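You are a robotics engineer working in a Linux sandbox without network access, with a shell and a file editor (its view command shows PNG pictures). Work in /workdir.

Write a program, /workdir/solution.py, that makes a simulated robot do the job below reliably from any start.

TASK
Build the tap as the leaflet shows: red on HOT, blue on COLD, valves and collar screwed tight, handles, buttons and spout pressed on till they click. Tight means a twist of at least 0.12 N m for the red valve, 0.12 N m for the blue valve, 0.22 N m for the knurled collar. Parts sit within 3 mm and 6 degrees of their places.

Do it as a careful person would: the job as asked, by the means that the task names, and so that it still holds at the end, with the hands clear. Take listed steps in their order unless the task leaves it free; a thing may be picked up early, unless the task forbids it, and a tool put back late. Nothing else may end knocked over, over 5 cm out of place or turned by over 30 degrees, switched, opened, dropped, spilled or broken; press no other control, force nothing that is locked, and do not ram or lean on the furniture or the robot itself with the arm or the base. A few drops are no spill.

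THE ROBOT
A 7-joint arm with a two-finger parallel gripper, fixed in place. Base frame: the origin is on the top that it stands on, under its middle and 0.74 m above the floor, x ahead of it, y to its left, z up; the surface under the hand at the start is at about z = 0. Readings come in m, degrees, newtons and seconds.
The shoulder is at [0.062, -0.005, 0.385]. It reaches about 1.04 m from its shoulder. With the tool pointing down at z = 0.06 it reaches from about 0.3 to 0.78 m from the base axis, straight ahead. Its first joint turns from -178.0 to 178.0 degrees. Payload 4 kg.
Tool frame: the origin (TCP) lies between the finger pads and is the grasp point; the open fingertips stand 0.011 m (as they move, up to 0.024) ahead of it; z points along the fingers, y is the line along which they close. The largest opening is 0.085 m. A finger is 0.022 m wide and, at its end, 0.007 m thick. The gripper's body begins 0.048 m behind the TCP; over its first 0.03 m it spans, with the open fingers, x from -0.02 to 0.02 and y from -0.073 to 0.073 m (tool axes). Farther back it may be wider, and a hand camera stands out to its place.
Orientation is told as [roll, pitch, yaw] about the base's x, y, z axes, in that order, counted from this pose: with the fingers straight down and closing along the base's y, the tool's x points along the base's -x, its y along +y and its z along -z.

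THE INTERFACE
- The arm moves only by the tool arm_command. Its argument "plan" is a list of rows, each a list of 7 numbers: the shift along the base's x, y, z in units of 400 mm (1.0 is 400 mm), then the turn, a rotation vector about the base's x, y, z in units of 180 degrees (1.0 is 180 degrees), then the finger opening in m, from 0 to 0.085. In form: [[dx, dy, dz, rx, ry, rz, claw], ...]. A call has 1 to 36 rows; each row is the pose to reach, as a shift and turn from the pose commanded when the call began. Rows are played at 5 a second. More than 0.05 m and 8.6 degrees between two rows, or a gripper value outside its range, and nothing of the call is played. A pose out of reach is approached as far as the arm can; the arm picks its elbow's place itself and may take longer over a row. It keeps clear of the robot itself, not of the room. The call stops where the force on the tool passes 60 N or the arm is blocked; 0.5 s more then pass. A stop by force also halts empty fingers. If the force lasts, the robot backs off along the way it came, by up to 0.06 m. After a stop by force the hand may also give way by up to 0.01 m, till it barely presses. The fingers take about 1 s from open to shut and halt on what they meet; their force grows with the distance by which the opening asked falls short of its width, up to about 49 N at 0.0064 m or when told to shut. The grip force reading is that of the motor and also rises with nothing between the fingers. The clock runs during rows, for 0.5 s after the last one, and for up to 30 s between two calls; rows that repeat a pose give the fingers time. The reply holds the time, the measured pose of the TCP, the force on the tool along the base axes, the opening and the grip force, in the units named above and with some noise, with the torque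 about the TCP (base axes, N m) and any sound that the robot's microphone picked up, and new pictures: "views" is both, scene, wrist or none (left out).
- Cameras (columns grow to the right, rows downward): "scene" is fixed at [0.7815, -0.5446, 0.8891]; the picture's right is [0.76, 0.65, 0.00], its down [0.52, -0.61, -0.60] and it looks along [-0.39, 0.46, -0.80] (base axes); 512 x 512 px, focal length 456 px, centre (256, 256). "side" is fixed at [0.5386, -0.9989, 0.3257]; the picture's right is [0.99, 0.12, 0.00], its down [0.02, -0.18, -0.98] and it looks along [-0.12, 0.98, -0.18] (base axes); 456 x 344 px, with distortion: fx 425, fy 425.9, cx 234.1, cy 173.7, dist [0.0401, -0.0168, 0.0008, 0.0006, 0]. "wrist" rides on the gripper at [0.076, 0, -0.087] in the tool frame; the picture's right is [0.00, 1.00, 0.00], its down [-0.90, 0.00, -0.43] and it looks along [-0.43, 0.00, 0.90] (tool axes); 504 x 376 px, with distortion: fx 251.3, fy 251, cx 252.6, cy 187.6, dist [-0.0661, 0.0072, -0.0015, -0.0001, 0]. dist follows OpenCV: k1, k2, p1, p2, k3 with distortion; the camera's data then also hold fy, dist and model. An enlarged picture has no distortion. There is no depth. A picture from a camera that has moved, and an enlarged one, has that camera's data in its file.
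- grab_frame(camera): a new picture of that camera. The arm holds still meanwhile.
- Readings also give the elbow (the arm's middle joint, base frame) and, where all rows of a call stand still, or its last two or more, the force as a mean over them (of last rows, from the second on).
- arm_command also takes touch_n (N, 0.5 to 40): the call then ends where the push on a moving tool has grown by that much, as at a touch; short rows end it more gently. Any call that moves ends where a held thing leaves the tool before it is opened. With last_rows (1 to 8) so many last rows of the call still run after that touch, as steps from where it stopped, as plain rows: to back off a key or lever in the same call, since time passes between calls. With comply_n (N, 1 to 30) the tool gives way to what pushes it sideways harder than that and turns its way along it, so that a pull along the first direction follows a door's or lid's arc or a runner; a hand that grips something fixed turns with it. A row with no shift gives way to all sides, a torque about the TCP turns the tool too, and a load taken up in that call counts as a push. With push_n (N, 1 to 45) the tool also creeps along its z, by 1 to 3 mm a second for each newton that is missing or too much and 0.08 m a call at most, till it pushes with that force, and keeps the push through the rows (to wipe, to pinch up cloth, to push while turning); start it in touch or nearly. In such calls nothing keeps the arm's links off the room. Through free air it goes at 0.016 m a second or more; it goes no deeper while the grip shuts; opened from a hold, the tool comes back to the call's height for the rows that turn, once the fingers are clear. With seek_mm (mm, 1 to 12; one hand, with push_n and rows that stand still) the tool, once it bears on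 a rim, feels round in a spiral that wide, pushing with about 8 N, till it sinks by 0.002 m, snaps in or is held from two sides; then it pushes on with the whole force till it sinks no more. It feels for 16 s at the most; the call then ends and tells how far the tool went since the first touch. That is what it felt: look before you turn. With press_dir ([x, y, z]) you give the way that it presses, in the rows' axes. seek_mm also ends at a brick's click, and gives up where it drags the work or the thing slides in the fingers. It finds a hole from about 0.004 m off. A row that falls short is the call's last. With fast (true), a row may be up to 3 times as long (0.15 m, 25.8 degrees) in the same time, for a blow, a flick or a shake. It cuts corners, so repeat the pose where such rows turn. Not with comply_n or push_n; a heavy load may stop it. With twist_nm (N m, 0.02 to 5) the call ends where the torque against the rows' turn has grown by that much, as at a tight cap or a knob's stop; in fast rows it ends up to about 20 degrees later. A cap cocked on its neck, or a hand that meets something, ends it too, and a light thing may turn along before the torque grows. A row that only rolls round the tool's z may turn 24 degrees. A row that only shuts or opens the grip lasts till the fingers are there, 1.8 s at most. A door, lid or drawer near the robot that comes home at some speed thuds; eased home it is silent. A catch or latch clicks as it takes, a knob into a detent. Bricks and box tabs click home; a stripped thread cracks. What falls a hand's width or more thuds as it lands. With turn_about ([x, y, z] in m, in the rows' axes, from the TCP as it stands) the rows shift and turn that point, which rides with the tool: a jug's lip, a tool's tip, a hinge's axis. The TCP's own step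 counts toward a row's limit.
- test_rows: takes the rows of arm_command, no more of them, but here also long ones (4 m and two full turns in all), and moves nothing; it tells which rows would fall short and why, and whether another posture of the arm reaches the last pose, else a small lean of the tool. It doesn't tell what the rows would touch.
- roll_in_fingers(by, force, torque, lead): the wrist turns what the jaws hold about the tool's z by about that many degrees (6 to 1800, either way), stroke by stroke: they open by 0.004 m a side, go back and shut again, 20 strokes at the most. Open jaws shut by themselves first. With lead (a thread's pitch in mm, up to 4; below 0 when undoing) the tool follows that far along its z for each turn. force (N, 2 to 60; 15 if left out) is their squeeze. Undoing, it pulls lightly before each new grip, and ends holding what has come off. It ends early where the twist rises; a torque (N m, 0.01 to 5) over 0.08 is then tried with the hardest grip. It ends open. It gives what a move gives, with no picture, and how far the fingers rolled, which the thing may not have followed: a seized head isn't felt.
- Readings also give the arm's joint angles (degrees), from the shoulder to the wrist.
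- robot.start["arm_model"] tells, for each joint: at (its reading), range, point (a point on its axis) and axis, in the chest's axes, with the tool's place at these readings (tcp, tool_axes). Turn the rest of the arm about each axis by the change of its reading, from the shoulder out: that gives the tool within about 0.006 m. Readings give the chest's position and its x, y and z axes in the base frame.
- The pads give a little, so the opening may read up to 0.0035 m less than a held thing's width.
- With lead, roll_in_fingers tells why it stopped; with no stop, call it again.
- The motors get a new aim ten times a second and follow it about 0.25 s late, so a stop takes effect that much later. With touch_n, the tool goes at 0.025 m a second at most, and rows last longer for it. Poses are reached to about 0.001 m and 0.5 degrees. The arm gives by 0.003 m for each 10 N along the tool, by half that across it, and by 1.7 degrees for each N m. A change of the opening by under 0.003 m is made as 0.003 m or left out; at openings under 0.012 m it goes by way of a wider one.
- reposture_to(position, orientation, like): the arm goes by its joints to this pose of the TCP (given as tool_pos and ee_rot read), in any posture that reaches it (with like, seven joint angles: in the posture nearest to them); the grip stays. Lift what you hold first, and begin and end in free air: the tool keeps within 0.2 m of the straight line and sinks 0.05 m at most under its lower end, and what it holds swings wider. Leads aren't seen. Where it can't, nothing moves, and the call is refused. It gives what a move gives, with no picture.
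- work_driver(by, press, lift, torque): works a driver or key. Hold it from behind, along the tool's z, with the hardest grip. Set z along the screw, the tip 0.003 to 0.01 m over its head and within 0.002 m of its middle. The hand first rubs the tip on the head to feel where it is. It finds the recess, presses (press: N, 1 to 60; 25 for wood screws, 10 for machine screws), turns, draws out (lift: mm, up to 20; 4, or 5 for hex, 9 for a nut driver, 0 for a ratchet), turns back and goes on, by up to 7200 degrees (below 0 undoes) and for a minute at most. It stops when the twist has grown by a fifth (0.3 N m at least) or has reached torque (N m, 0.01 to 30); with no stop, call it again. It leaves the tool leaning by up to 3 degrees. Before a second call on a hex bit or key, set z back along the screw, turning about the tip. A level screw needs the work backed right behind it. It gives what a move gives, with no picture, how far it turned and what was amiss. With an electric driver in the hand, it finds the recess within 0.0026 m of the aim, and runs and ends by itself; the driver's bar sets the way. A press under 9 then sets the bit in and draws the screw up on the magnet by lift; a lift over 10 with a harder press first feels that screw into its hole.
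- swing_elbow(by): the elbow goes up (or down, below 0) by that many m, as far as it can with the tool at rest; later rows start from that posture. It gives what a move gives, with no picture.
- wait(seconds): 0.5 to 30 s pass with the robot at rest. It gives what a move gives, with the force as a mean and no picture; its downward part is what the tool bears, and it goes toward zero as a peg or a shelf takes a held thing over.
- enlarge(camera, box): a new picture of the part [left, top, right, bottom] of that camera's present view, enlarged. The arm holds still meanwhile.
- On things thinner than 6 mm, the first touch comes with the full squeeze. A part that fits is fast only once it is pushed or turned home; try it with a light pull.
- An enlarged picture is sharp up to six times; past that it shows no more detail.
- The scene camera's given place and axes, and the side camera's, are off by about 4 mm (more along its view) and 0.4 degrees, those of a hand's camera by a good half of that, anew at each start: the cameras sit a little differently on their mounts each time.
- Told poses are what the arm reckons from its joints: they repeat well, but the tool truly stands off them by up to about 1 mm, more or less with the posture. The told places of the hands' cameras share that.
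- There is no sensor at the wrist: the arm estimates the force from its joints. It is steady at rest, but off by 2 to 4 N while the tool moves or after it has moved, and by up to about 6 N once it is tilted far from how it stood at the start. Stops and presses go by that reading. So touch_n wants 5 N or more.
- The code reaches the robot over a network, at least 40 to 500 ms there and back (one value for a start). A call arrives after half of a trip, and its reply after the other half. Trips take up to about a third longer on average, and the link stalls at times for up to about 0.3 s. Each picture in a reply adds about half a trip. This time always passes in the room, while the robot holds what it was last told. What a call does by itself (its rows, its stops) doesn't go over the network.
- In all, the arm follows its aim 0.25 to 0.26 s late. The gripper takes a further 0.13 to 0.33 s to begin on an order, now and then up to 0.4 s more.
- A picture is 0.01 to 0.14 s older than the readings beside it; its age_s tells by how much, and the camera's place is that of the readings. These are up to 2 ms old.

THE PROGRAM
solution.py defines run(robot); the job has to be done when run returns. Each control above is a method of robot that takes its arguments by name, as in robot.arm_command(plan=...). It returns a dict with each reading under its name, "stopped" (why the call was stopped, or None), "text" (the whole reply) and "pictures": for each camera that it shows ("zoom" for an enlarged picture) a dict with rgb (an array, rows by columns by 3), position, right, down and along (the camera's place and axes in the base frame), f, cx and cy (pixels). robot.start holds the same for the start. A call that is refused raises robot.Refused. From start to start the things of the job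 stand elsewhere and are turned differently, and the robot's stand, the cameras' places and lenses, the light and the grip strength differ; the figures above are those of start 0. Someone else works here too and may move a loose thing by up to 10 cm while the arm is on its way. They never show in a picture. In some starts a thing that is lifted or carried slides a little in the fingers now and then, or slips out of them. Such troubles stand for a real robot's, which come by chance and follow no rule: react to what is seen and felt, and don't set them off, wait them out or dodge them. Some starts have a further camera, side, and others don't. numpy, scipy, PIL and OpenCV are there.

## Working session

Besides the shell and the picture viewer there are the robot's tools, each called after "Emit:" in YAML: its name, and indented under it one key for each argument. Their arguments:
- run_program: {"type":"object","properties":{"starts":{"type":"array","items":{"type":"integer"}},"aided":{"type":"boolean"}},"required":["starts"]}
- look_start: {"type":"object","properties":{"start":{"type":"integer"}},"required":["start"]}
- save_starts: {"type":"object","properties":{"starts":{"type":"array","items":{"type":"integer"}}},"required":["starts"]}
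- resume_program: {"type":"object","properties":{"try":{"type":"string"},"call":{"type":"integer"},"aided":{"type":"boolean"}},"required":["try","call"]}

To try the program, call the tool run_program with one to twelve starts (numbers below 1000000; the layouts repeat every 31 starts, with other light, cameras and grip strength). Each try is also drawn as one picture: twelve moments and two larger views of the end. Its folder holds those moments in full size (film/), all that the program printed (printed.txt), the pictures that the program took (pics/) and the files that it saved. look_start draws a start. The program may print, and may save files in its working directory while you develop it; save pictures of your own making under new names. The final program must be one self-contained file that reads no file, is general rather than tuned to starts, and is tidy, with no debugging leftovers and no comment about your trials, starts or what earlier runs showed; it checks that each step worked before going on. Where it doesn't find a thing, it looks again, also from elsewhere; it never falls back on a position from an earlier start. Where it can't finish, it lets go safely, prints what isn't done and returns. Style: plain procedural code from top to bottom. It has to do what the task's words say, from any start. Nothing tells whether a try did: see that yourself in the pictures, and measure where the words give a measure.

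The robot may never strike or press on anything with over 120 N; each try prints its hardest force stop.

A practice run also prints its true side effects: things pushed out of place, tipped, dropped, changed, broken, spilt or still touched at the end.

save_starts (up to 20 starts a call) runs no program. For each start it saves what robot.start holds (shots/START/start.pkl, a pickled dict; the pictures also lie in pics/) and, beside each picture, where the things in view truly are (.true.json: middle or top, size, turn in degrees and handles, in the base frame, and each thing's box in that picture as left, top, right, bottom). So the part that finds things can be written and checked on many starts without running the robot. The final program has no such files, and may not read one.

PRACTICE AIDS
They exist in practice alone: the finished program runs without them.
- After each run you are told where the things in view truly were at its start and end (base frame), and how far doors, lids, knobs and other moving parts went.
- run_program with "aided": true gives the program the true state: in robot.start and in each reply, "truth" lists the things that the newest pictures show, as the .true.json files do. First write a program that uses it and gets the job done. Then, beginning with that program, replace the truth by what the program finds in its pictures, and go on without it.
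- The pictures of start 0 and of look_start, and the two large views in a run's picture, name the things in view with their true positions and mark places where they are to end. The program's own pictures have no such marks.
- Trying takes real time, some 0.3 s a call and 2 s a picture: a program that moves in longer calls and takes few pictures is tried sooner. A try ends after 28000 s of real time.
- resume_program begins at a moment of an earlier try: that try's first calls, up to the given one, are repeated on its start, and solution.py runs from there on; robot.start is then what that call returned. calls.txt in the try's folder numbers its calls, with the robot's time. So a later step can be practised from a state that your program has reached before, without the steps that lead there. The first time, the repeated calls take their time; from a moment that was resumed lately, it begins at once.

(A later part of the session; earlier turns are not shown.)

Emit:
run_program:
  starts: [0,1,2,3]

```text
start 0: the program ran to its end; ended at 127 s after 87 calls; force stops 0; side effects: none; picture: runs/015_start0/film.png
truly, at the start (base frame, m): valve shroud middle [0.418, -0.153, 0.01], turned -159.0 degrees; valve shroud middle [0.288, -0.113, 0.01], turned -117.0 degrees; white spout liner middle [0.334, -0.201, 0.016], turned -24.0 degrees; red valve middle [0.366, 0.033, 0.012], turned -64.0 degrees; red cross handle middle [0.722, -0.199, 0.011], turned 116.0 degrees; red index button middle [0.493, 0.077, 0.008], turned -177.0 degrees; blue valve middle [0.319, 0.221, 0.012], turned 71.0 degrees; blue cross handle middle [0.528, -0.276, 0.011], turned 23.0 degrees; blue index button middle [0.61, -0.218, 0.008], turned -176.0 degrees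; knurled collar middle [0.63, -0.271, 0.012], turned -135.0 degrees; swan neck spout middle [0.323, 0.111, 0.081], turned -45.0 degrees; leaflet middle [0.738, 0.111, 0.133], turned -33.0 degrees
truly, at the end (base frame, m): valve shroud middle [0.418, -0.153, 0.01], turned -159.0 degrees; valve shroud middle [0.288, -0.113, 0.01], turned -117.0 degrees; white spout liner middle [0.334, -0.201, 0.016], turned -24.0 degrees; red valve middle [0.366, 0.033, 0.012], turned -64.0 degrees; red cross handle middle [0.722, -0.199, 0.011], turned 116.0 degrees; red index button middle [0.493, 0.077, 0.008], turned -177.0 degrees; blue valve middle [0.319, 0.221, 0.012], turned 71.0 degrees; blue cross handle middle [0.528, -0.276, 0.011], turned 23.0 degrees; blue index button middle [0.61, -0.218, 0.008], turned -176.0 degrees; knurled collar middle [0.63, -0.271, 0.012], turned -135.0 degrees; swan neck spout middle [0.323, 0.111, 0.081], turned -45.0 degrees; leaflet middle [0.738, 0.111, 0.133], turned -33.0 degrees
0.4 -0.8] J [ 3 51  1 48  0 81  0]  
[ 121 c83  r124  cpu28 ]   find_in wrist missing: ['blue valve on COLD']
[ 121 c84  r125  cpu28 ]   find_in scene missing: ['blue valve on COLD']
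[ 125 c85  r127  cpu28 ]    . repos 0 (-324.2 226.5 292.4 | yaw 85.9 tilt 0.2) w85.0 F [ 0.4 -0.9 -1.6] J [40 31 -1 86  1 63  0]  
[ 125 c87  r128  cpu29 ]       fit #63 c87 edges 0.59 moved [0.9 0.4 0.1] [-0.7  0.3 -3.7]
[ 125 c87  r128  cpu29 ]     like wrist blue valve on COLD 0.59 (-355.9 60.3 12.2 | yaw 116.2 tilt 90.1)
[ 125 c87  r128  cpu29 ]   find_in wrist missing: []
[ 125 c87  r128  cpu29 ]   KNOWN tap (array([ 0.5037, -0.0625,  0.0411]), -44.9, '(-0.0 0.0 0.0 | yaw 0.0 tilt 0.0)')
[ 125 c87  r128  cpu29 ]   KNOWN leaflet (array([0.7378, 0.1168, 0.1328]), -33.6, '(39.0 292.1 1.6 | yaw 11.3 tilt 0.1)')
[ 125 c87  r128  cpu29 ]   KNOWN rack (array([ 0.296 , -0.0322,  0.0084]), 135.0, '(-168.5 -125.3 0.4 | yaw 180.0 tilt 0.6)')
[ 125 c87  r128  cpu29 ]   KNOWN holder (array([0.3613, 0.1529, 0.016 ]), -45.8, '(-252.9 51.9 0.1 | yaw -0.8 tilt 0.0)')
[ 125 c87  r128  cpu29 ]   KNOWN red valve on HOT (array([0.3673, 0.0339, 0.012 ]), -63.8, '(-155.7 -1.9 16.0 | yaw -18.8 tilt 98.1)')
[ 125 c87  r128  cpu29 ]   KNOWN blue valve on COLD (array([0.3208, 0.2226, 0.0121]), 71.3, '(-355.9 60.3 12.2 | yaw 116.2 tilt 90.1)')
[ 125 c87  r128  cpu29 ]   KNOWN shroud on HOT (array([ 0.4194, -0.152 ,  0.0096]), -0.2, '(3.4 -122.9 -0.4 | yaw 44.8 tilt 0.4)')
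[ 125 c87  r128  cpu29 ]   KNOWN shroud on COLD (array([ 0.2889, -0.1127,  0.0096]), -0.4, '(-116.7 -187.2 -0.3 | yaw 44.5 tilt 0.7)')
[ 125 c87  r128  cpu29 ]   KNOWN red handle on HOT (array([ 0.724 , -0.1983,  0.0114]), 26.2, '(251.9 59.5 0.2 | yaw 71.1 tilt 0.1)')
[ 125 c87  r128  cpu29 ]   KNOWN blue handle on COLD (array([ 0.5302, -0.2752,  0.0112]), 23.1, '(169.0 -131.9 0.1 | yaw 68.0 tilt 0.1)')
[ 125 c87  r128  cpu29 ]   KNOWN red button on HOT (array([0.4947, 0.0779, 0.008 ]), -0.1, '(-105.5 92.9 -0.1 | yaw 44.9 tilt 0.2)')
[ 125 c87  r128  cpu29 ]   KNOWN blue button on COLD (array([ 0.6119, -0.2175,  0.0081]), 0.1, '(186.0 -33.3 -0.1 | yaw 45.0 tilt 0.0)')
[ 125 c87  r128  cpu29 ]   KNOWN liner (array([ 0.3354, -0.2002,  0.0155]), -0.3, '(-22.0 -216.4 -0.1 | yaw 44.6 tilt 0.7)')
[ 125 c87  r128  cpu29 ]   KNOWN collar (array([ 0.6319, -0.2699,  0.0127]), -0.1, '(237.2 -56.3 0.4 | yaw 44.8 tilt 0.4)')
[ 125 c87  r128  cpu29 ]   KNOWN spout (array([0.3219, 0.1144, 0.076 ]), -45.8, '(-252.9 51.9 1.2 | yaw -0.8 tilt 3.2)')

start 1: the program ran to its end; ended at 43 s after 37 calls; force stops 0; side effects: none; picture: runs/015_start1/film.png
truly, at the start (base frame, m): valve shroud middle [0.612, 0.256, 0.01], turned 6.0 degrees; valve shroud middle [0.255, 0.379, 0.01], turned -46.0 degrees; white spout liner middle [0.728, 0.17, 0.016], turned -52.0 degrees; red valve middle [0.399, 0.375, 0.013], turned -76.0 degrees; red cross handle middle [0.554, 0.387, 0.011], turned -115.0 degrees; red index button middle [0.297, 0.241, 0.008], turned 153.0 degrees; blue valve middle [0.485, 0.23, 0.012], turned -89.0 degrees; blue cross handle middle [0.568, 0.174, 0.011], turned -105.0 degrees; blue index button middle [0.595, 0.092, 0.008], turned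 26.0 degrees; knurled collar middle [0.366, 0.191, 0.012], turned -8.0 degrees; swan neck spout middle [0.15, 0.307, 0.081], turned 0.0 degrees
truly, at the end (base frame, m): valve shroud middle [0.612, 0.256, 0.01], turned 6.0 degrees; valve shroud middle [0.255, 0.379, 0.01], turned -46.0 degrees; white spout liner middle [0.728, 0.17, 0.016], turned -52.0 degrees; red valve middle [0.399, 0.375, 0.013], turned -76.0 degrees; red cross handle middle [0.554, 0.387, 0.011], turned -115.0 degrees; red index button middle [0.297, 0.241, 0.008], turned 153.0 degrees; blue valve middle [0.485, 0.23, 0.012], turned -89.0 degrees; blue cross handle middle [0.568, 0.174, 0.011], turned -105.0 degrees; blue index button middle [0.595, 0.092, 0.008], turned 26.0 degrees; knurled collar middle [0.366, 0.191, 0.012], turned -8.0 degrees; swan neck spout middle [0.15, 0.307, 0.081], turned 0.0 degrees; leaflet middle [0.465, 0.588, 0.133], turned 2.0 degrees
  fit #26 c35 edges 0.89 moved [ 0.6  0.5 -0.1] [-0.  -0.3  0.3]
[  32 c35  r51   cpu11 ]     like scene red button on HOT 0.89 (-102.7 -68.6 -0.2 | yaw 0.5 tilt 0.2)
[  32 c36  r52   cpu11 ]       fit #27 c36 edges 0.94 moved [-0.2 -0.3 -0.1] [ 0.2 -0.1 -0.1]
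[  32 c36  r52   cpu12 ]     like scene blue button on COLD 0.94 (195.7 -217.2 -0.3 | yaw 0.1 tilt 0.2)
[  32 c37  r53   cpu12 ]       fit #28 c37 edges 0.74 moved [-0.   0.2 -0.5] [1.1 0.4 3.5]
[  32 c37  r53   cpu12 ]     like scene liner 0.74 (326.9 -138.4 -0.8 | yaw 3.8 tilt 1.2)
[  32 c37  r53   cpu12 ]   find_in scene missing: []
[  32 c37  r53   cpu12 ]   KNOWN tap (array([0.3999, 0.3114, 0.0411]), -0.2, '(0.0 0.0 0.0 | yaw 0.0 tilt 0.0)')
[  32 c37  r53   cpu12 ]   KNOWN leaflet (array([0.4727, 0.6022, 0.1271]), 2.6, '(71.6 291.3 -4.1 | yaw 2.8 tilt 0.1)')
[  32 c37  r53   cpu12 ]   KNOWN rack (array([0.2295, 0.188 , 0.0071]), -0.3, '(-169.9 -124.0 -1.0 | yaw -0.1 tilt 0.6)')
[  32 c37  r53   cpu12 ]   KNOWN holder (array([0.1474, 0.3646, 0.016 ]), -0.6, '(-252.7 52.1 0.0 | yaw -0.4 tilt 0.0)')
[  32 c37  r53   cpu12 ]   KNOWN red valve on HOT (array([0.3984, 0.3783, 0.012 ]), -76.8, '(25.2 73.4 8.2 | yaw -76.6 tilt 82.4)')
[  32 c37  r53   cpu12 ]   KNOWN blue valve on COLD (array([0.4843, 0.2322, 0.012 ]), -89.6, '(112.7 -78.5 11.9 | yaw -89.3 tilt 90.1)')
[  32 c37  r53   cpu12 ]   KNOWN shroud on HOT (array([0.6111, 0.2579, 0.0093]), -2.5, '(211.4 -52.4 -0.8 | yaw -2.3 tilt 1.1)')
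[  32 c37  r53   cpu12 ]   KNOWN shroud on COLD (array([0.2544, 0.3822, 0.0095]), -0.8, '(-145.8 70.2 -0.5 | yaw -0.5 tilt 0.5)')
[  32 c37  r53   cpu12 ]   KNOWN red handle on HOT (array([0.5533, 0.3889, 0.0109]), 65.3, '(153.1 78.3 -0.3 | yaw 65.6 tilt 0.4)')
[  32 c37  r53   cpu12 ]   KNOWN blue handle on COLD (array([0.5674, 0.1755, 0.0106]), 75.1, '(168.1 -135.1 -0.6 | yaw 75.3 tilt 0.1)')
[  32 c37  r53   cpu12 ]   KNOWN red button on HOT (array([0.2969, 0.2432, 0.0079]), 0.3, '(-102.7 -68.6 -0.2 | yaw 0.5 tilt 0.2)')
[  32 c37  r53   cpu12 ]   KNOWN blue button on COLD (array([0.5946, 0.0933, 0.0079]), -0.1, '(195.7 -217.2 -0.3 | yaw 0.1 tilt 0.2)')
[  32 c37  r53   cpu12 ]   KNOWN liner (array([0.7263, 0.1713, 0.0151]), 3.5, '(326.9 -138.4 -0.8 | yaw 3.8 tilt 1.2)')
[  32 c37  r53   cpu12 ]   KNOWN collar (array([0.366 , 0.1937, 0.0117]), 1.2, '(-33.5 -117.6 -0.5 | yaw 1.4 tilt 1.4)')
[  32 c37  r53   cpu12 ]   KNOWN spout (array([0.1465, 0.3109, 0.0746]), -0.6, '(-252.7 52.1 -1.3 | yaw -0.4 tilt 2.2)')

start 2: the program ran to its end; ended at 76 s after 64 calls; force stops 0; side effects: none; picture: runs/015_start2/film.png
truly, at the start (base frame, m): valve shroud middle [0.7, 0.107, 0.01], turned 97.0 degrees; valve shroud middle [0.498, -0.183, 0.01], turned -170.0 degrees; white spout liner middle [0.386, 0.066, 0.016], turned -62.0 degrees; red valve middle [0.543, -0.238, 0.012], turned -87.0 degrees; red cross handle middle [0.74, 0.192, 0.011], turned -132.0 degrees; red index button middle [0.609, 0.249, 0.008], turned -55.0 degrees; blue valve middle [0.526, -0.017, 0.012], turned -66.0 degrees; blue cross handle middle [0.797, 0.028, 0.011], turned 121.0 degrees; blue index button middle [0.567, -0.088, 0.008], turned -7.0 degrees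; knurled collar middle [0.707, 0.303, 0.012], turned 105.0 degrees; swan neck spout middle [0.278, -0.137, 0.081], turned 45.0 degrees; leaflet middle [0.317, 0.24, 0.133], turned 45.0 degrees
truly, at the end (base frame, m): valve shroud middle [0.7, 0.107, 0.01], turned 97.0 degrees; valve shroud middle [0.498, -0.183, 0.01], turned -170.0 degrees; white spout liner middle [0.386, 0.066, 0.016], turned -62.0 degrees; red valve middle [0.543, -0.238, 0.012], turned -87.0 degrees; red cross handle middle [0.74, 0.192, 0.011], turned -132.0 degrees; red index button middle [0.609, 0.249, 0.008], turned -55.0 degrees; blue valve middle [0.526, -0.017, 0.012], turned -66.0 degrees; blue cross handle middle [0.797, 0.028, 0.011], turned 121.0 degrees; blue index button middle [0.567, -0.088, 0.008], turned -7.0 degrees; knurled collar middle [0.707, 0.303, 0.012], turned 105.0 degrees; swan neck spout middle [0.278, -0.137, 0.081], turned 45.0 degrees
8]
[  70 c61  r82   cpu15 ]     like scene blue valve on COLD 0.34 (37.5 -104.3 13.2 | yaw -116.9 tilt 90.2)
[  70 c61  r82   cpu15 ]   find_in scene missing: ['blue valve on COLD']
[  74 c62  r83   cpu15 ]    . repos 0 (-333.9 -304.5 291.9 | yaw -92.9 tilt 0.2) w85.0 F [-0.6 -0.7 -0.4] J [-47  38   2  73  -2  69   1]  
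[  74 c64  r84   cpu15 ]       fit #41 c64 edges 0.58 moved [0.3 0.7 0.1] [ 1.4 -0.3  8. ]
[  74 c64  r84   cpu15 ]     like wrist blue valve on COLD 0.58 (39.5 -105.3 13.6 | yaw -111.7 tilt 90.7)
[  74 c64  r84   cpu15 ]   find_in wrist missing: []
[  74 c64  r84   cpu15 ]   KNOWN tap (array([0.4523, 0.0416, 0.0398]), 44.7, '(0.0 0.0 0.0 | yaw -0.0 tilt 0.0)')
[  74 c64  r84   cpu15 ]   KNOWN leaflet (array([0.3226, 0.2435, 0.1262]), 44.3, '(50.0 234.9 -3.9 | yaw -0.4 tilt 0.0)')
[  74 c64  r84   cpu15 ]   KNOWN rack (array([ 0.4206, -0.1655,  0.0075]), 44.7, '(-168.2 -124.9 1.0 | yaw 0.0 tilt 0.4)')
[  74 c64  r84   cpu15 ]   KNOWN holder (array([ 0.2351, -0.0992,  0.016 ]), 44.4, '(-253.5 52.6 1.6 | yaw -0.3 tilt 0.1)')
[  74 c64  r84   cpu15 ]   KNOWN red valve on HOT (array([ 0.5426, -0.2373,  0.012 ]), -86.6, '(-110.8 -280.2 13.4 | yaw -131.2 tilt 89.9)')
[  74 c64  r84   cpu15 ]   KNOWN blue valve on COLD (array([ 0.5287, -0.0165,  0.0121]), -67.0, '(39.5 -105.3 13.6 | yaw -111.7 tilt 90.7)')
[  74 c64  r84   cpu15 ]   KNOWN shroud on HOT (array([0.6992, 0.1049, 0.0093]), -2.7, '(219.9 -128.4 0.1 | yaw -47.3 tilt 1.1)')
[  74 c64  r84   cpu15 ]   KNOWN shroud on COLD (array([ 0.4982, -0.1822,  0.0099]), -6.0, '(-124.9 -191.2 1.3 | yaw -50.7 tilt 1.3)')
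[  74 c64  r84   cpu15 ]   KNOWN red handle on HOT (array([0.7398, 0.1897, 0.0101]), 48.1, '(308.6 -96.8 -0.2 | yaw 3.4 tilt 0.2)')
[  74 c64  r84   cpu15 ]   KNOWN blue handle on COLD (array([0.796 , 0.0261, 0.0098]), 30.9, '(233.5 -252.6 -0.3 | yaw -13.8 tilt 0.1)')
[  74 c64  r84   cpu15 ]   KNOWN red button on HOT (array([0.6103, 0.2465, 0.0079]), 0.1, '(256.3 34.6 0.7 | yaw -44.6 tilt 0.1)')
[  74 c64  r84   cpu15 ]   KNOWN blue button on COLD (array([ 0.5676, -0.088 ,  0.0079]), 0.4, '(-9.2 -173.2 1.2 | yaw -44.3 tilt 0.0)')
[  74 c64  r84   cpu15 ]   KNOWN liner (array([0.3869, 0.0649, 0.0154]), 0.0, '(-30.1 62.6 1.0 | yaw -44.7 tilt 0.1)')
[  74 c64  r84   cpu15 ]   KNOWN collar (array([0.707 , 0.3002, 0.0118]), 2.6, '(362.8 5.1 0.3 | yaw -42.1 tilt 1.3)')
[  74 c64  r84   cpu15 ]   KNOWN spout (array([ 0.2736, -0.1381,  0.0744]), 44.4, '(-253.5 52.6 0.8 | yaw -0.3 tilt 2.9)')

start 3: the program ran to its end; ended at 46 s after 38 calls; force stops 0; side effects: none; picture: runs/015_start3/film.png
truly, at the start (base frame, m): valve shroud middle [0.65, 0.144, 0.01], turned -94.0 degrees; valve shroud middle [0.93, 0.115, 0.01], turned -148.0 degrees; white spout liner middle [0.523, 0.276, 0.016], turned 42.0 degrees; red valve middle [0.613, -0.178, 0.012], turned 103.0 degrees; red cross handle middle [0.593, 0.334, 0.011], turned 58.0 degrees; red index button middle [0.682, 0.334, 0.008], turned 125.0 degrees; blue valve middle [0.377, 0.078, 0.012], turned -35.0 degrees; blue cross handle middle [0.464, 0.223, 0.011], turned 8.0 degrees; blue index button middle [0.728, 0.253, 0.008], turned -79.0 degrees; knurled collar middle [0.638, 0.396, 0.012], turned -142.0 degrees; swan neck spout middle [0.349, -0.066, 0.081], turned 45.0 degrees
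truly, at the end (base frame, m): valve shroud middle [0.65, 0.144, 0.01], turned -94.0 degrees; valve shroud middle [0.93, 0.115, 0.01], turned -148.0 degrees; white spout liner middle [0.523, 0.276, 0.016], turned 42.0 degrees; red valve middle [0.613, -0.178, 0.012], turned 103.0 degrees; red cross handle middle [0.593, 0.334, 0.011], turned 58.0 degrees; red index button middle [0.682, 0.334, 0.008], turned 125.0 degrees; blue valve middle [0.377, 0.078, 0.012], turned -35.0 degrees; blue cross handle middle [0.464, 0.223, 0.011], turned 8.0 degrees; blue index button middle [0.728, 0.253, 0.008], turned -79.0 degrees; knurled collar middle [0.638, 0.396, 0.012], turned -142.0 degrees; swan neck spout middle [0.349, -0.066, 0.081], turned 45.0 degrees; leaflet middle [0.29, 0.314, 0.133], turned 44.0 degrees
d [ 0.3  0.5 -0.3] [ 0.   0.1 -1.1]
[  33 c36  r56   cpu12 ]     like scene red button on HOT 0.82 (267.1 43.2 -0.5 | yaw -46.1 tilt 0.1)
[  33 c37  r56   cpu12 ]       fit #28 c37 edges 0.88 moved [ 0.1 -0.1 -0.3] [0.  0.1 0.1]
[  33 c37  r56   cpu12 ]     like scene blue button on COLD 0.88 (243.1 -45.9 -0.5 | yaw -44.9 tilt 0.1)
[  33 c38  r57   cpu13 ]       fit #29 c38 edges 0.74 moved [-1.1 -0.3 -0.3] [-0.1 -0.2 -0.6]
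[  33 c38  r57   cpu13 ]     like scene liner 0.74 (114.6 114.9 -0.6 | yaw -45.6 tilt 0.2)
[  33 c38  r57   cpu13 ]   find_in scene missing: []
[  33 c38  r57   cpu13 ]   KNOWN tap (array([0.5219, 0.113 , 0.0412]), 45.0, '(0.0 0.0 -0.0 | yaw -0.0 tilt 0.0)')
[  33 c38  r57   cpu13 ]   KNOWN leaflet (array([0.2863, 0.3198, 0.1291]), 44.4, '(-20.4 312.9 -2.2 | yaw -0.6 tilt 0.0)')
[  33 c38  r57   cpu13 ]   KNOWN rack (array([ 0.4895, -0.0952,  0.0078]), 45.0, '(-170.1 -124.3 -0.3 | yaw 0.0 tilt 0.2)')
[  33 c38  r57   cpu13 ]   KNOWN holder (array([ 0.3027, -0.0296,  0.016 ]), 44.8, '(-255.8 54.1 -0.1 | yaw -0.2 tilt 0.0)')
[  33 c38  r57   cpu13 ]   KNOWN red valve on HOT (array([ 0.6108, -0.1774,  0.0121]), 103.0, '(-166.2 -253.4 11.9 | yaw 58.0 tilt 90.1)')
[  33 c38  r57   cpu13 ]   KNOWN blue valve on COLD (array([0.3761, 0.0764, 0.0118]), -33.1, '(-101.5 83.0 12.4 | yaw -78.0 tilt 91.6)')
[  33 c38  r57   cpu13 ]   KNOWN shroud on HOT (array([0.9262, 0.115 , 0.0089]), -2.9, '(287.3 -284.4 -1.3 | yaw -47.9 tilt 0.4)')
[  33 c38  r57   cpu13 ]   KNOWN shroud on COLD (array([0.6478, 0.1435, 0.0099]), -0.5, '(110.7 -67.4 -0.4 | yaw -45.4 tilt 0.3)')
[  33 c38  r57   cpu13 ]   KNOWN red handle on HOT (array([0.5907, 0.3333, 0.0105]), 58.5, '(204.4 107.2 -0.7 | yaw 13.5 tilt 0.1)')
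[  33 c38  r57   cpu13 ]   KNOWN blue handle on COLD (array([0.4618, 0.2215, 0.0109]), 7.8, '(34.2 119.2 -0.3 | yaw -37.2 tilt 0.3)')
[  33 c38  r57   cpu13 ]   KNOWN red button on HOT (array([0.6802, 0.3323, 0.0077]), -1.1, '(267.1 43.2 -0.5 | yaw -46.1 tilt 0.1)')
[  33 c38  r57   cpu13 ]   KNOWN blue button on COLD (array([0.7263, 0.2524, 0.0077]), 0.1, '(243.1 -45.9 -0.5 | yaw -44.9 tilt 0.1)')
[  33 c38  r57   cpu13 ]   KNOWN liner (array([0.5217, 0.2753, 0.0153]), -0.6, '(114.6 114.9 -0.6 | yaw -45.6 tilt 0.2)')
[  33 c38  r57   cpu13 ]   KNOWN collar (array([0.6358, 0.3945, 0.0118]), 1.6, '(279.6 118.6 -0.6 | yaw -43.4 tilt 0.4)')
[  33 c38  r57   cpu13 ]   KNOWN spout (array([ 0.3407, -0.0679,  0.0753]), 44.8, '(-255.8 54.1 -0.6 | yaw -0.2 tilt 2.3)')
```

```bash
cd /workdir; for i in 0 1 2 3; do echo == $i; grep -v "KNOWN\| fit #\| \. " runs/015_start$i/printed.txt | cut -c25-150 | grep -v "button\|shroud\|collar\|handle on"; done; cat > dev/mon.py <<'E'
import sys,glob
from PIL import Image
import numpy as np
sys.path.insert(0,'/workdir/dev')
run=glob.glob('/workdir/runs/'+sys.argv[1]+'*')[0]
ids=[]
for a in sys.argv[3:]:
    if '-' in a: x,y=a.split('-'); ids+=range(int(x),int(y)+1)
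    else: ids.append(int(a))
ims=[np.array(Image.open(f'{run}/fit_{i:03d}.jpg')) for i in ids]
cols=int(sys.argv[2]); h=max(i.shape[0] for i in ims); w=max(i.shape[1] for i in ims); rows=(len(ims)+cols-1)//cols
M=np.zeros((rows*h,cols*w,3),np.uint8)
for k,i in enumerate(ims): M[(k//cols)*h:(k//cols)*h+i.shape[0],(k%cols)*w:(k%cols)*w+i.shape[1]]=i
Image.fromarray(M).save('/tmp/a.png')
E
grep -B1 "valve" runs/015_start2/printed.txt | grep "fit #" | cut -c25-100; ls runs/015_start2
```

```text
== 0
     like scene tap 0.72 (499.5 -59.6 2.6 | yaw 134.9 tilt 0.1)
   find_in scene missing: []
     ink 0.000
     ink 0.294
     like scene leaflet 0.09 (-692.2 -362.4 -3.8 | yaw -4.1 tilt 0.1)
     like scene leaflet 0.13 (-656.6 -287.0 -3.8 | yaw -24.1 tilt 0.1)
     like scene leaflet 0.11 (-311.0 -135.9 -3.2 | yaw -29.7 tilt 0.1)
     like scene leaflet 0.16 (161.6 -387.4 -2.3 | yaw 0.1 tilt 0.1)
     like scene leaflet 0.07 (-566.1 -372.4 -3.3 | yaw -6.5 tilt 0.1)
   find_in scene missing: ['leaflet']
     like wrist leaflet 0.23 (-50.9 202.0 -2.6 | yaw -24.3 tilt 0.1)
     like wrist leaflet 0.23 (-50.2 201.6 -2.4 | yaw -24.4 tilt 0.1)
     like wrist leaflet 0.25 (31.4 85.9 -2.6 | yaw 12.4 tilt 0.1)
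     like wrist leaflet 0.20 (-19.5 187.6 -2.7 | yaw -24.2 tilt 0.1)
     like wrist leaflet 0.14 (-23.4 181.2 -2.6 | yaw -27.9 tilt 0.1)
     like wrist leaflet 0.14 (102.4 126.7 -2.4 | yaw -12.6 tilt 0.1)
   find_in wrist missing: ['leaflet']
     like scene leaflet 0.09 (-659.4 -336.6 -3.8 | yaw -10.3 tilt 0.1)
     like scene leaflet 0.08 (-653.2 -274.6 -3.8 | yaw -27.1 tilt 0.1)
     like scene leaflet 0.12 (-321.2 -127.6 -3.5 | yaw -29.5 tilt 0.1)
     like scene leaflet 0.08 (-655.0 -277.6 -3.6 | yaw -27.0 tilt 0.1)
     like scene leaflet 0.09 (-652.7 -273.3 -3.8 | yaw -27.3 tilt 0.1)
     like scene leaflet 0.16 (161.6 -387.4 -2.3 | yaw 0.1 tilt 0.1)
   find_in scene missing: ['leaflet']
     like wrist leaflet 0.15 (-160.7 160.0 -2.8 | yaw -5.5 tilt 0.1)
     like wrist leaflet 0.18 (-100.2 155.7 -2.3 | yaw -5.0 tilt 0.1)
     like wrist leaflet 0.15 (-44.4 150.7 -2.9 | yaw -5.4 tilt 0.1)
     like wrist leaflet 0.18 (-134.5 158.3 -2.6 | yaw -5.1 tilt 0.1)
     like wrist leaflet 0.12 (-240.7 167.9 -2.8 | yaw -5.2 tilt 0.1)
     like wrist leaflet 0.06 (-470.6 159.2 -3.1 | yaw 6.3 tilt 0.1)
   find_in wrist missing: ['leaflet']
     like wrist leaflet 0.04 (464.5 36.5 -1.9 | yaw 13.5 tilt 0.1)
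     like wrist leaflet 0.07 (428.5 112.2 -2.2 | yaw -3.9 tilt 0.1)
     like wrist leaflet 0.07 (266.5 102.6 -2.4 | yaw -38.5 tilt 0.1)
   find_in wrist missing: ['leaflet']
     like wrist leaflet 0.05 (-116.4 -161.7 -2.8 | yaw -31.7 tilt 0.1)
     like wrist leaflet 0.08 (-2.1 -307.1 -3.1 | yaw 3.1 tilt 0.1)
     like wrist leaflet 0.03 (108.7 -252.5 -2.7 | yaw -31.9 tilt 0.1)
     like wrist leaflet 0.08 (-107.3 -104.1 -2.8 | yaw -26.6 tilt 0.1)
     like wrist leaflet 0.08 (42.9 -304.4 -3.3 | yaw 2.5 tilt 0.1)
     like wrist leaflet 0.07 (-89.3 -107.4 -2.9 | yaw -28.5 tilt 0.1)
   find_in wrist missing: ['leaflet']
     like scene leaflet 0.16 (161.5 -387.4 -2.5 | yaw 0.0 tilt 0.1)
     like scene leaflet 0.16 (161.7 -387.4 -2.3 | yaw 0.0 tilt 0.1)
     like scene leaflet 0.17 (237.3 -387.3 -2.5 | yaw 0.1 tilt 0.1)
     like scene leaflet 0.69 (43.2 293.2 -0.7 | yaw 11.5 tilt 0.1)
   find_in scene missing: []
   camera wrist [2.7915 0.9482 3.4544] [-0.1749  0.0475 -0.1141] tap [ 0.5037 -0.0625  0.0001] -44.94033607242359 [-0.0005  0.
   camera scene [-1.9471  0.5065  1.7018] [-0.3313  0.1762 -0.3094] tap [ 0.5037 -0.0625  0.0001] -44.94033607242359 [-0.0005 
     like scene spout 0.72 (-252.9 51.9 1.2 | yaw -0.8 tilt 3.2)
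     like scene rack 0.69 (-168.5 -125.3 0.4 | yaw 180.0 tilt 0.6)
     like scene red valve on HOT 0.58 (-155.7 -1.9 16.0 | yaw -18.8 tilt 98.1)
     like scene liner 0.81 (-22.0 -216.4 -0.1 | yaw 44.6 tilt 0.7)
   find_in scene missing: ['blue valve on COLD']
   find_in wrist missing: ['blue valve on COLD']
   find_in scene missing: ['blue valve on COLD']
     like wrist blue valve on COLD 0.59 (-355.9 60.3 12.2 | yaw 116.2 tilt 90.1)
   find_in wrist missing: []
== 1
     like scene tap 0.64 (409.9 320.1 -2.6 | yaw 0.0 tilt 0.1)
   find_in scene missing: []
     ink 0.466
     ink 0.000
     like scene leaflet 0.64 (63.1 282.2 -1.4 | yaw 2.5 tilt 0.1)
   find_in scene missing: []
   camera wrist [-1.0678 -2.0006  2.1968] [-0.009   0.3067  0.3532] tap [0.3999 0.3114 0.0001] -0.24806834486757384 [-0.0004  
   camera scene [-4.0826 10.1332  0.5655] [ 0.6716 -0.5254  0.1415] tap [0.3999 0.3114 0.0001] -0.24806834486757384 [-0.0004  
     like scene spout 0.72 (-252.7 52.1 -1.3 | yaw -0.4 tilt 2.2)
     like scene rack 0.69 (-169.9 -124.0 -1.0 | yaw -0.1 tilt 0.6)
     like scene red valve on HOT 0.70 (25.2 73.4 8.2 | yaw -76.6 tilt 82.4)
     like scene blue valve on COLD 0.56 (112.7 -78.5 11.9 | yaw -89.3 tilt 90.1)
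     like scene liner 0.74 (326.9 -138.4 -0.8 | yaw 3.8 tilt 1.2)
   find_in scene missing: []
== 2
     like scene tap 0.56 (459.8 47.7 -3.5 | yaw 45.0 tilt 0.1)
   find_in scene missing: []
     ink 0.438
     ink 0.000
     like scene leaflet 0.66 (41.6 235.7 -1.4 | yaw -0.7 tilt 0.1)
   find_in scene missing: []
   camera wrist [ 2.9852 -3.2505  3.8232] [-0.1296  0.049   0.3834] tap [ 0.4523  0.0416 -0.0012] 44.67413963508918 [-0.001  -
   camera scene [-8.9642  5.4649  1.2793] [ 0.7666  0.2441 -0.1014] tap [ 0.4523  0.0416 -0.0012] 44.67413963508918 [-0.001  -
     like scene spout 0.75 (-253.5 52.6 0.8 | yaw -0.3 tilt 2.9)
     like scene rack 0.65 (-168.2 -124.9 1.0 | yaw 0.0 tilt 0.4)
     like scene red valve on HOT 0.52 (-110.8 -280.2 13.4 | yaw -131.2 tilt 89.9)
     like scene blue valve on COLD 0.34 (37.5 -104.3 13.3 | yaw -117.0 tilt 90.3)
     like scene blue valve on COLD 0.15 (1.4 -176.4 12.3 | yaw -105.8 tilt 87.6)
     like scene liner 0.05 (-374.6 148.1 1.7 | yaw -44.8 tilt 0.1)
     like scene liner 0.06 (-289.8 211.9 1.9 | yaw -44.7 tilt 0.2)
     like scene liner 0.09 (-299.9 201.9 1.7 | yaw -44.7 tilt 0.1)
     like scene liner 0.10 (-407.7 284.3 1.9 | yaw -44.6 tilt 0.1)
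   find_in scene missing: ['blue valve on COLD', 'liner']
     like wrist blue valve on COLD 0.39 (37.2 -101.8 12.2 | yaw -106.3 tilt 87.7)
     like wrist liner 0.00 (-447.1 338.1 1.8 | yaw -44.7 tilt 0.1)
     like wrist liner 0.00 (-444.9 257.1 1.8 | yaw -44.7 tilt 0.1)
   find_in wrist missing: ['blue valve on COLD', 'liner']
     like scene blue valve on COLD 0.31 (37.3 -104.2 12.9 | yaw -116.9 tilt 89.9)
     like scene liner 0.72 (-30.1 62.6 1.0 | yaw -44.7 tilt 0.1)
   find_in scene missing: ['blue valve on COLD']
     like wrist blue valve on COLD 0.29 (32.0 -110.5 13.7 | yaw -119.5 tilt 90.7)
   find_in wrist missing: ['blue valve on COLD']
   find_in wrist missing: ['blue valve on COLD']
     like wrist blue valve on COLD 0.43 (39.2 -104.2 13.8 | yaw -108.0 tilt 91.1)
   find_in wrist missing: ['blue valve on COLD']
     like scene blue valve on COLD 0.34 (37.5 -104.3 13.2 | yaw -116.9 tilt 90.2)
   find_in scene missing: ['blue valve on COLD']
     like wrist blue valve on COLD 0.58 (39.5 -105.3 13.6 | yaw -111.7 tilt 90.7)
   find_in wrist missing: []
== 3
     like scene tap 0.64 (528.6 117.8 -0.6 | yaw 45.1 tilt 0.1)
   find_in scene missing: []
     ink 0.412
     ink 0.000
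     like scene leaflet 0.65 (-28.1 314.2 -1.3 | yaw -0.7 tilt 0.1)
   find_in scene missing: []
   camera wrist [-0.7691 -2.5054 -1.0675] [-0.1293  0.055  -0.1689] tap [0.5219 0.113  0.0002] 44.98802512936005 [-0.0001 -0.0
   camera scene [1.518  0.3961 8.3793] [ 0.3059 -0.361   0.1109] tap [0.5219 0.113  0.0002] 44.98802512936005 [-0.0001 -0.0001
     like scene spout 0.75 (-255.8 54.1 -0.6 | yaw -0.2 tilt 2.3)
     like scene rack 0.53 (-170.1 -124.3 -0.3 | yaw 0.0 tilt 0.2)
     like scene red valve on HOT 0.54 (-166.2 -253.4 11.9 | yaw 58.0 tilt 90.1)
     like scene blue valve on COLD 0.15 (245.4 -46.5 13.5 | yaw -136.1 tilt 93.3)
     like scene blue valve on COLD 0.48 (-101.5 83.0 12.4 | yaw -78.0 tilt 91.6)
     like scene liner 0.74 (114.6 114.9 -0.6 | yaw -45.6 tilt 0.2)
   find_in scene missing: []
       fit #24 c33 edges 0.52 moved [ 0.4  0.2 -0. ] [-0.4 -0.   3.4]
       fit #25 c34 edges 0.34 moved [ 0.1 -1.3 -0. ] [-0.5 -0.5  2.7]
       fit #26 c35 edges 0.16 moved [-2.4  0.3  0.2] [-1.7  1.7 -1.2]
       fit #33 c44 edges 0.39 moved [-1.4 -0.3  0.1] [ 0.1  2.5 -1.6]
       fit #36 c48 edges 0.31 moved [ 1.4 -1.4 -0.2] [-1.7 -0.5  2.8]
       fit #38 c53 edges 0.29 moved [-0.7  2.7  0.2] [ 0.5 -0.7  0.1]
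       fit #39 c59 edges 0.43 moved [ 1.4 -0.6  0. ] [ 3.3  0.4 -3.3]
       fit #40 c61 edges 0.34 moved [ 0.   0.2 -0. ] [-1.  -0.6  2.8]
       fit #41 c64 edges 0.58 moved [0.3 0.7 0.1] [ 1.4 -0.3  8. ]
calls.txt
film
film.png
fit_001.jpg
fit_002.jpg
fit_003.jpg
fit_004.jpg
fit_005.jpg
fit_006.jpg
fit_007.jpg
fit_008.jpg
fit_009.jpg
fit_010.jpg
fit_011.jpg
fit_012.jpg
fit_013.jpg
fit_014.jpg
fit_015.jpg
fit_016.jpg
fit_017.jpg
fit_018.jpg
fit_019.jpg
fit_020.jpg
fit_021.jpg
fit_022.jpg
fit_023.jpg
fit_024.jpg
fit_025.jpg
fit_026.jpg
fit_027.jpg
fit_028.jpg
fit_029.jpg
fit_030.jpg
fit_031.jpg
fit_032.jpg
fit_033.jpg
fit_034.jpg
fit_035.jpg
fit_036.jpg
fit_037.jpg
fit_038.jpg
fit_039.jpg
fit_040.jpg
fit_041.jpg
pics
printed.txt
solution.py
state_known_c64.pkl
```

```bash
cd /workdir; python dev/mon.py 015_start2 4 3-11 25 33 41
```

```text
(no output)
```

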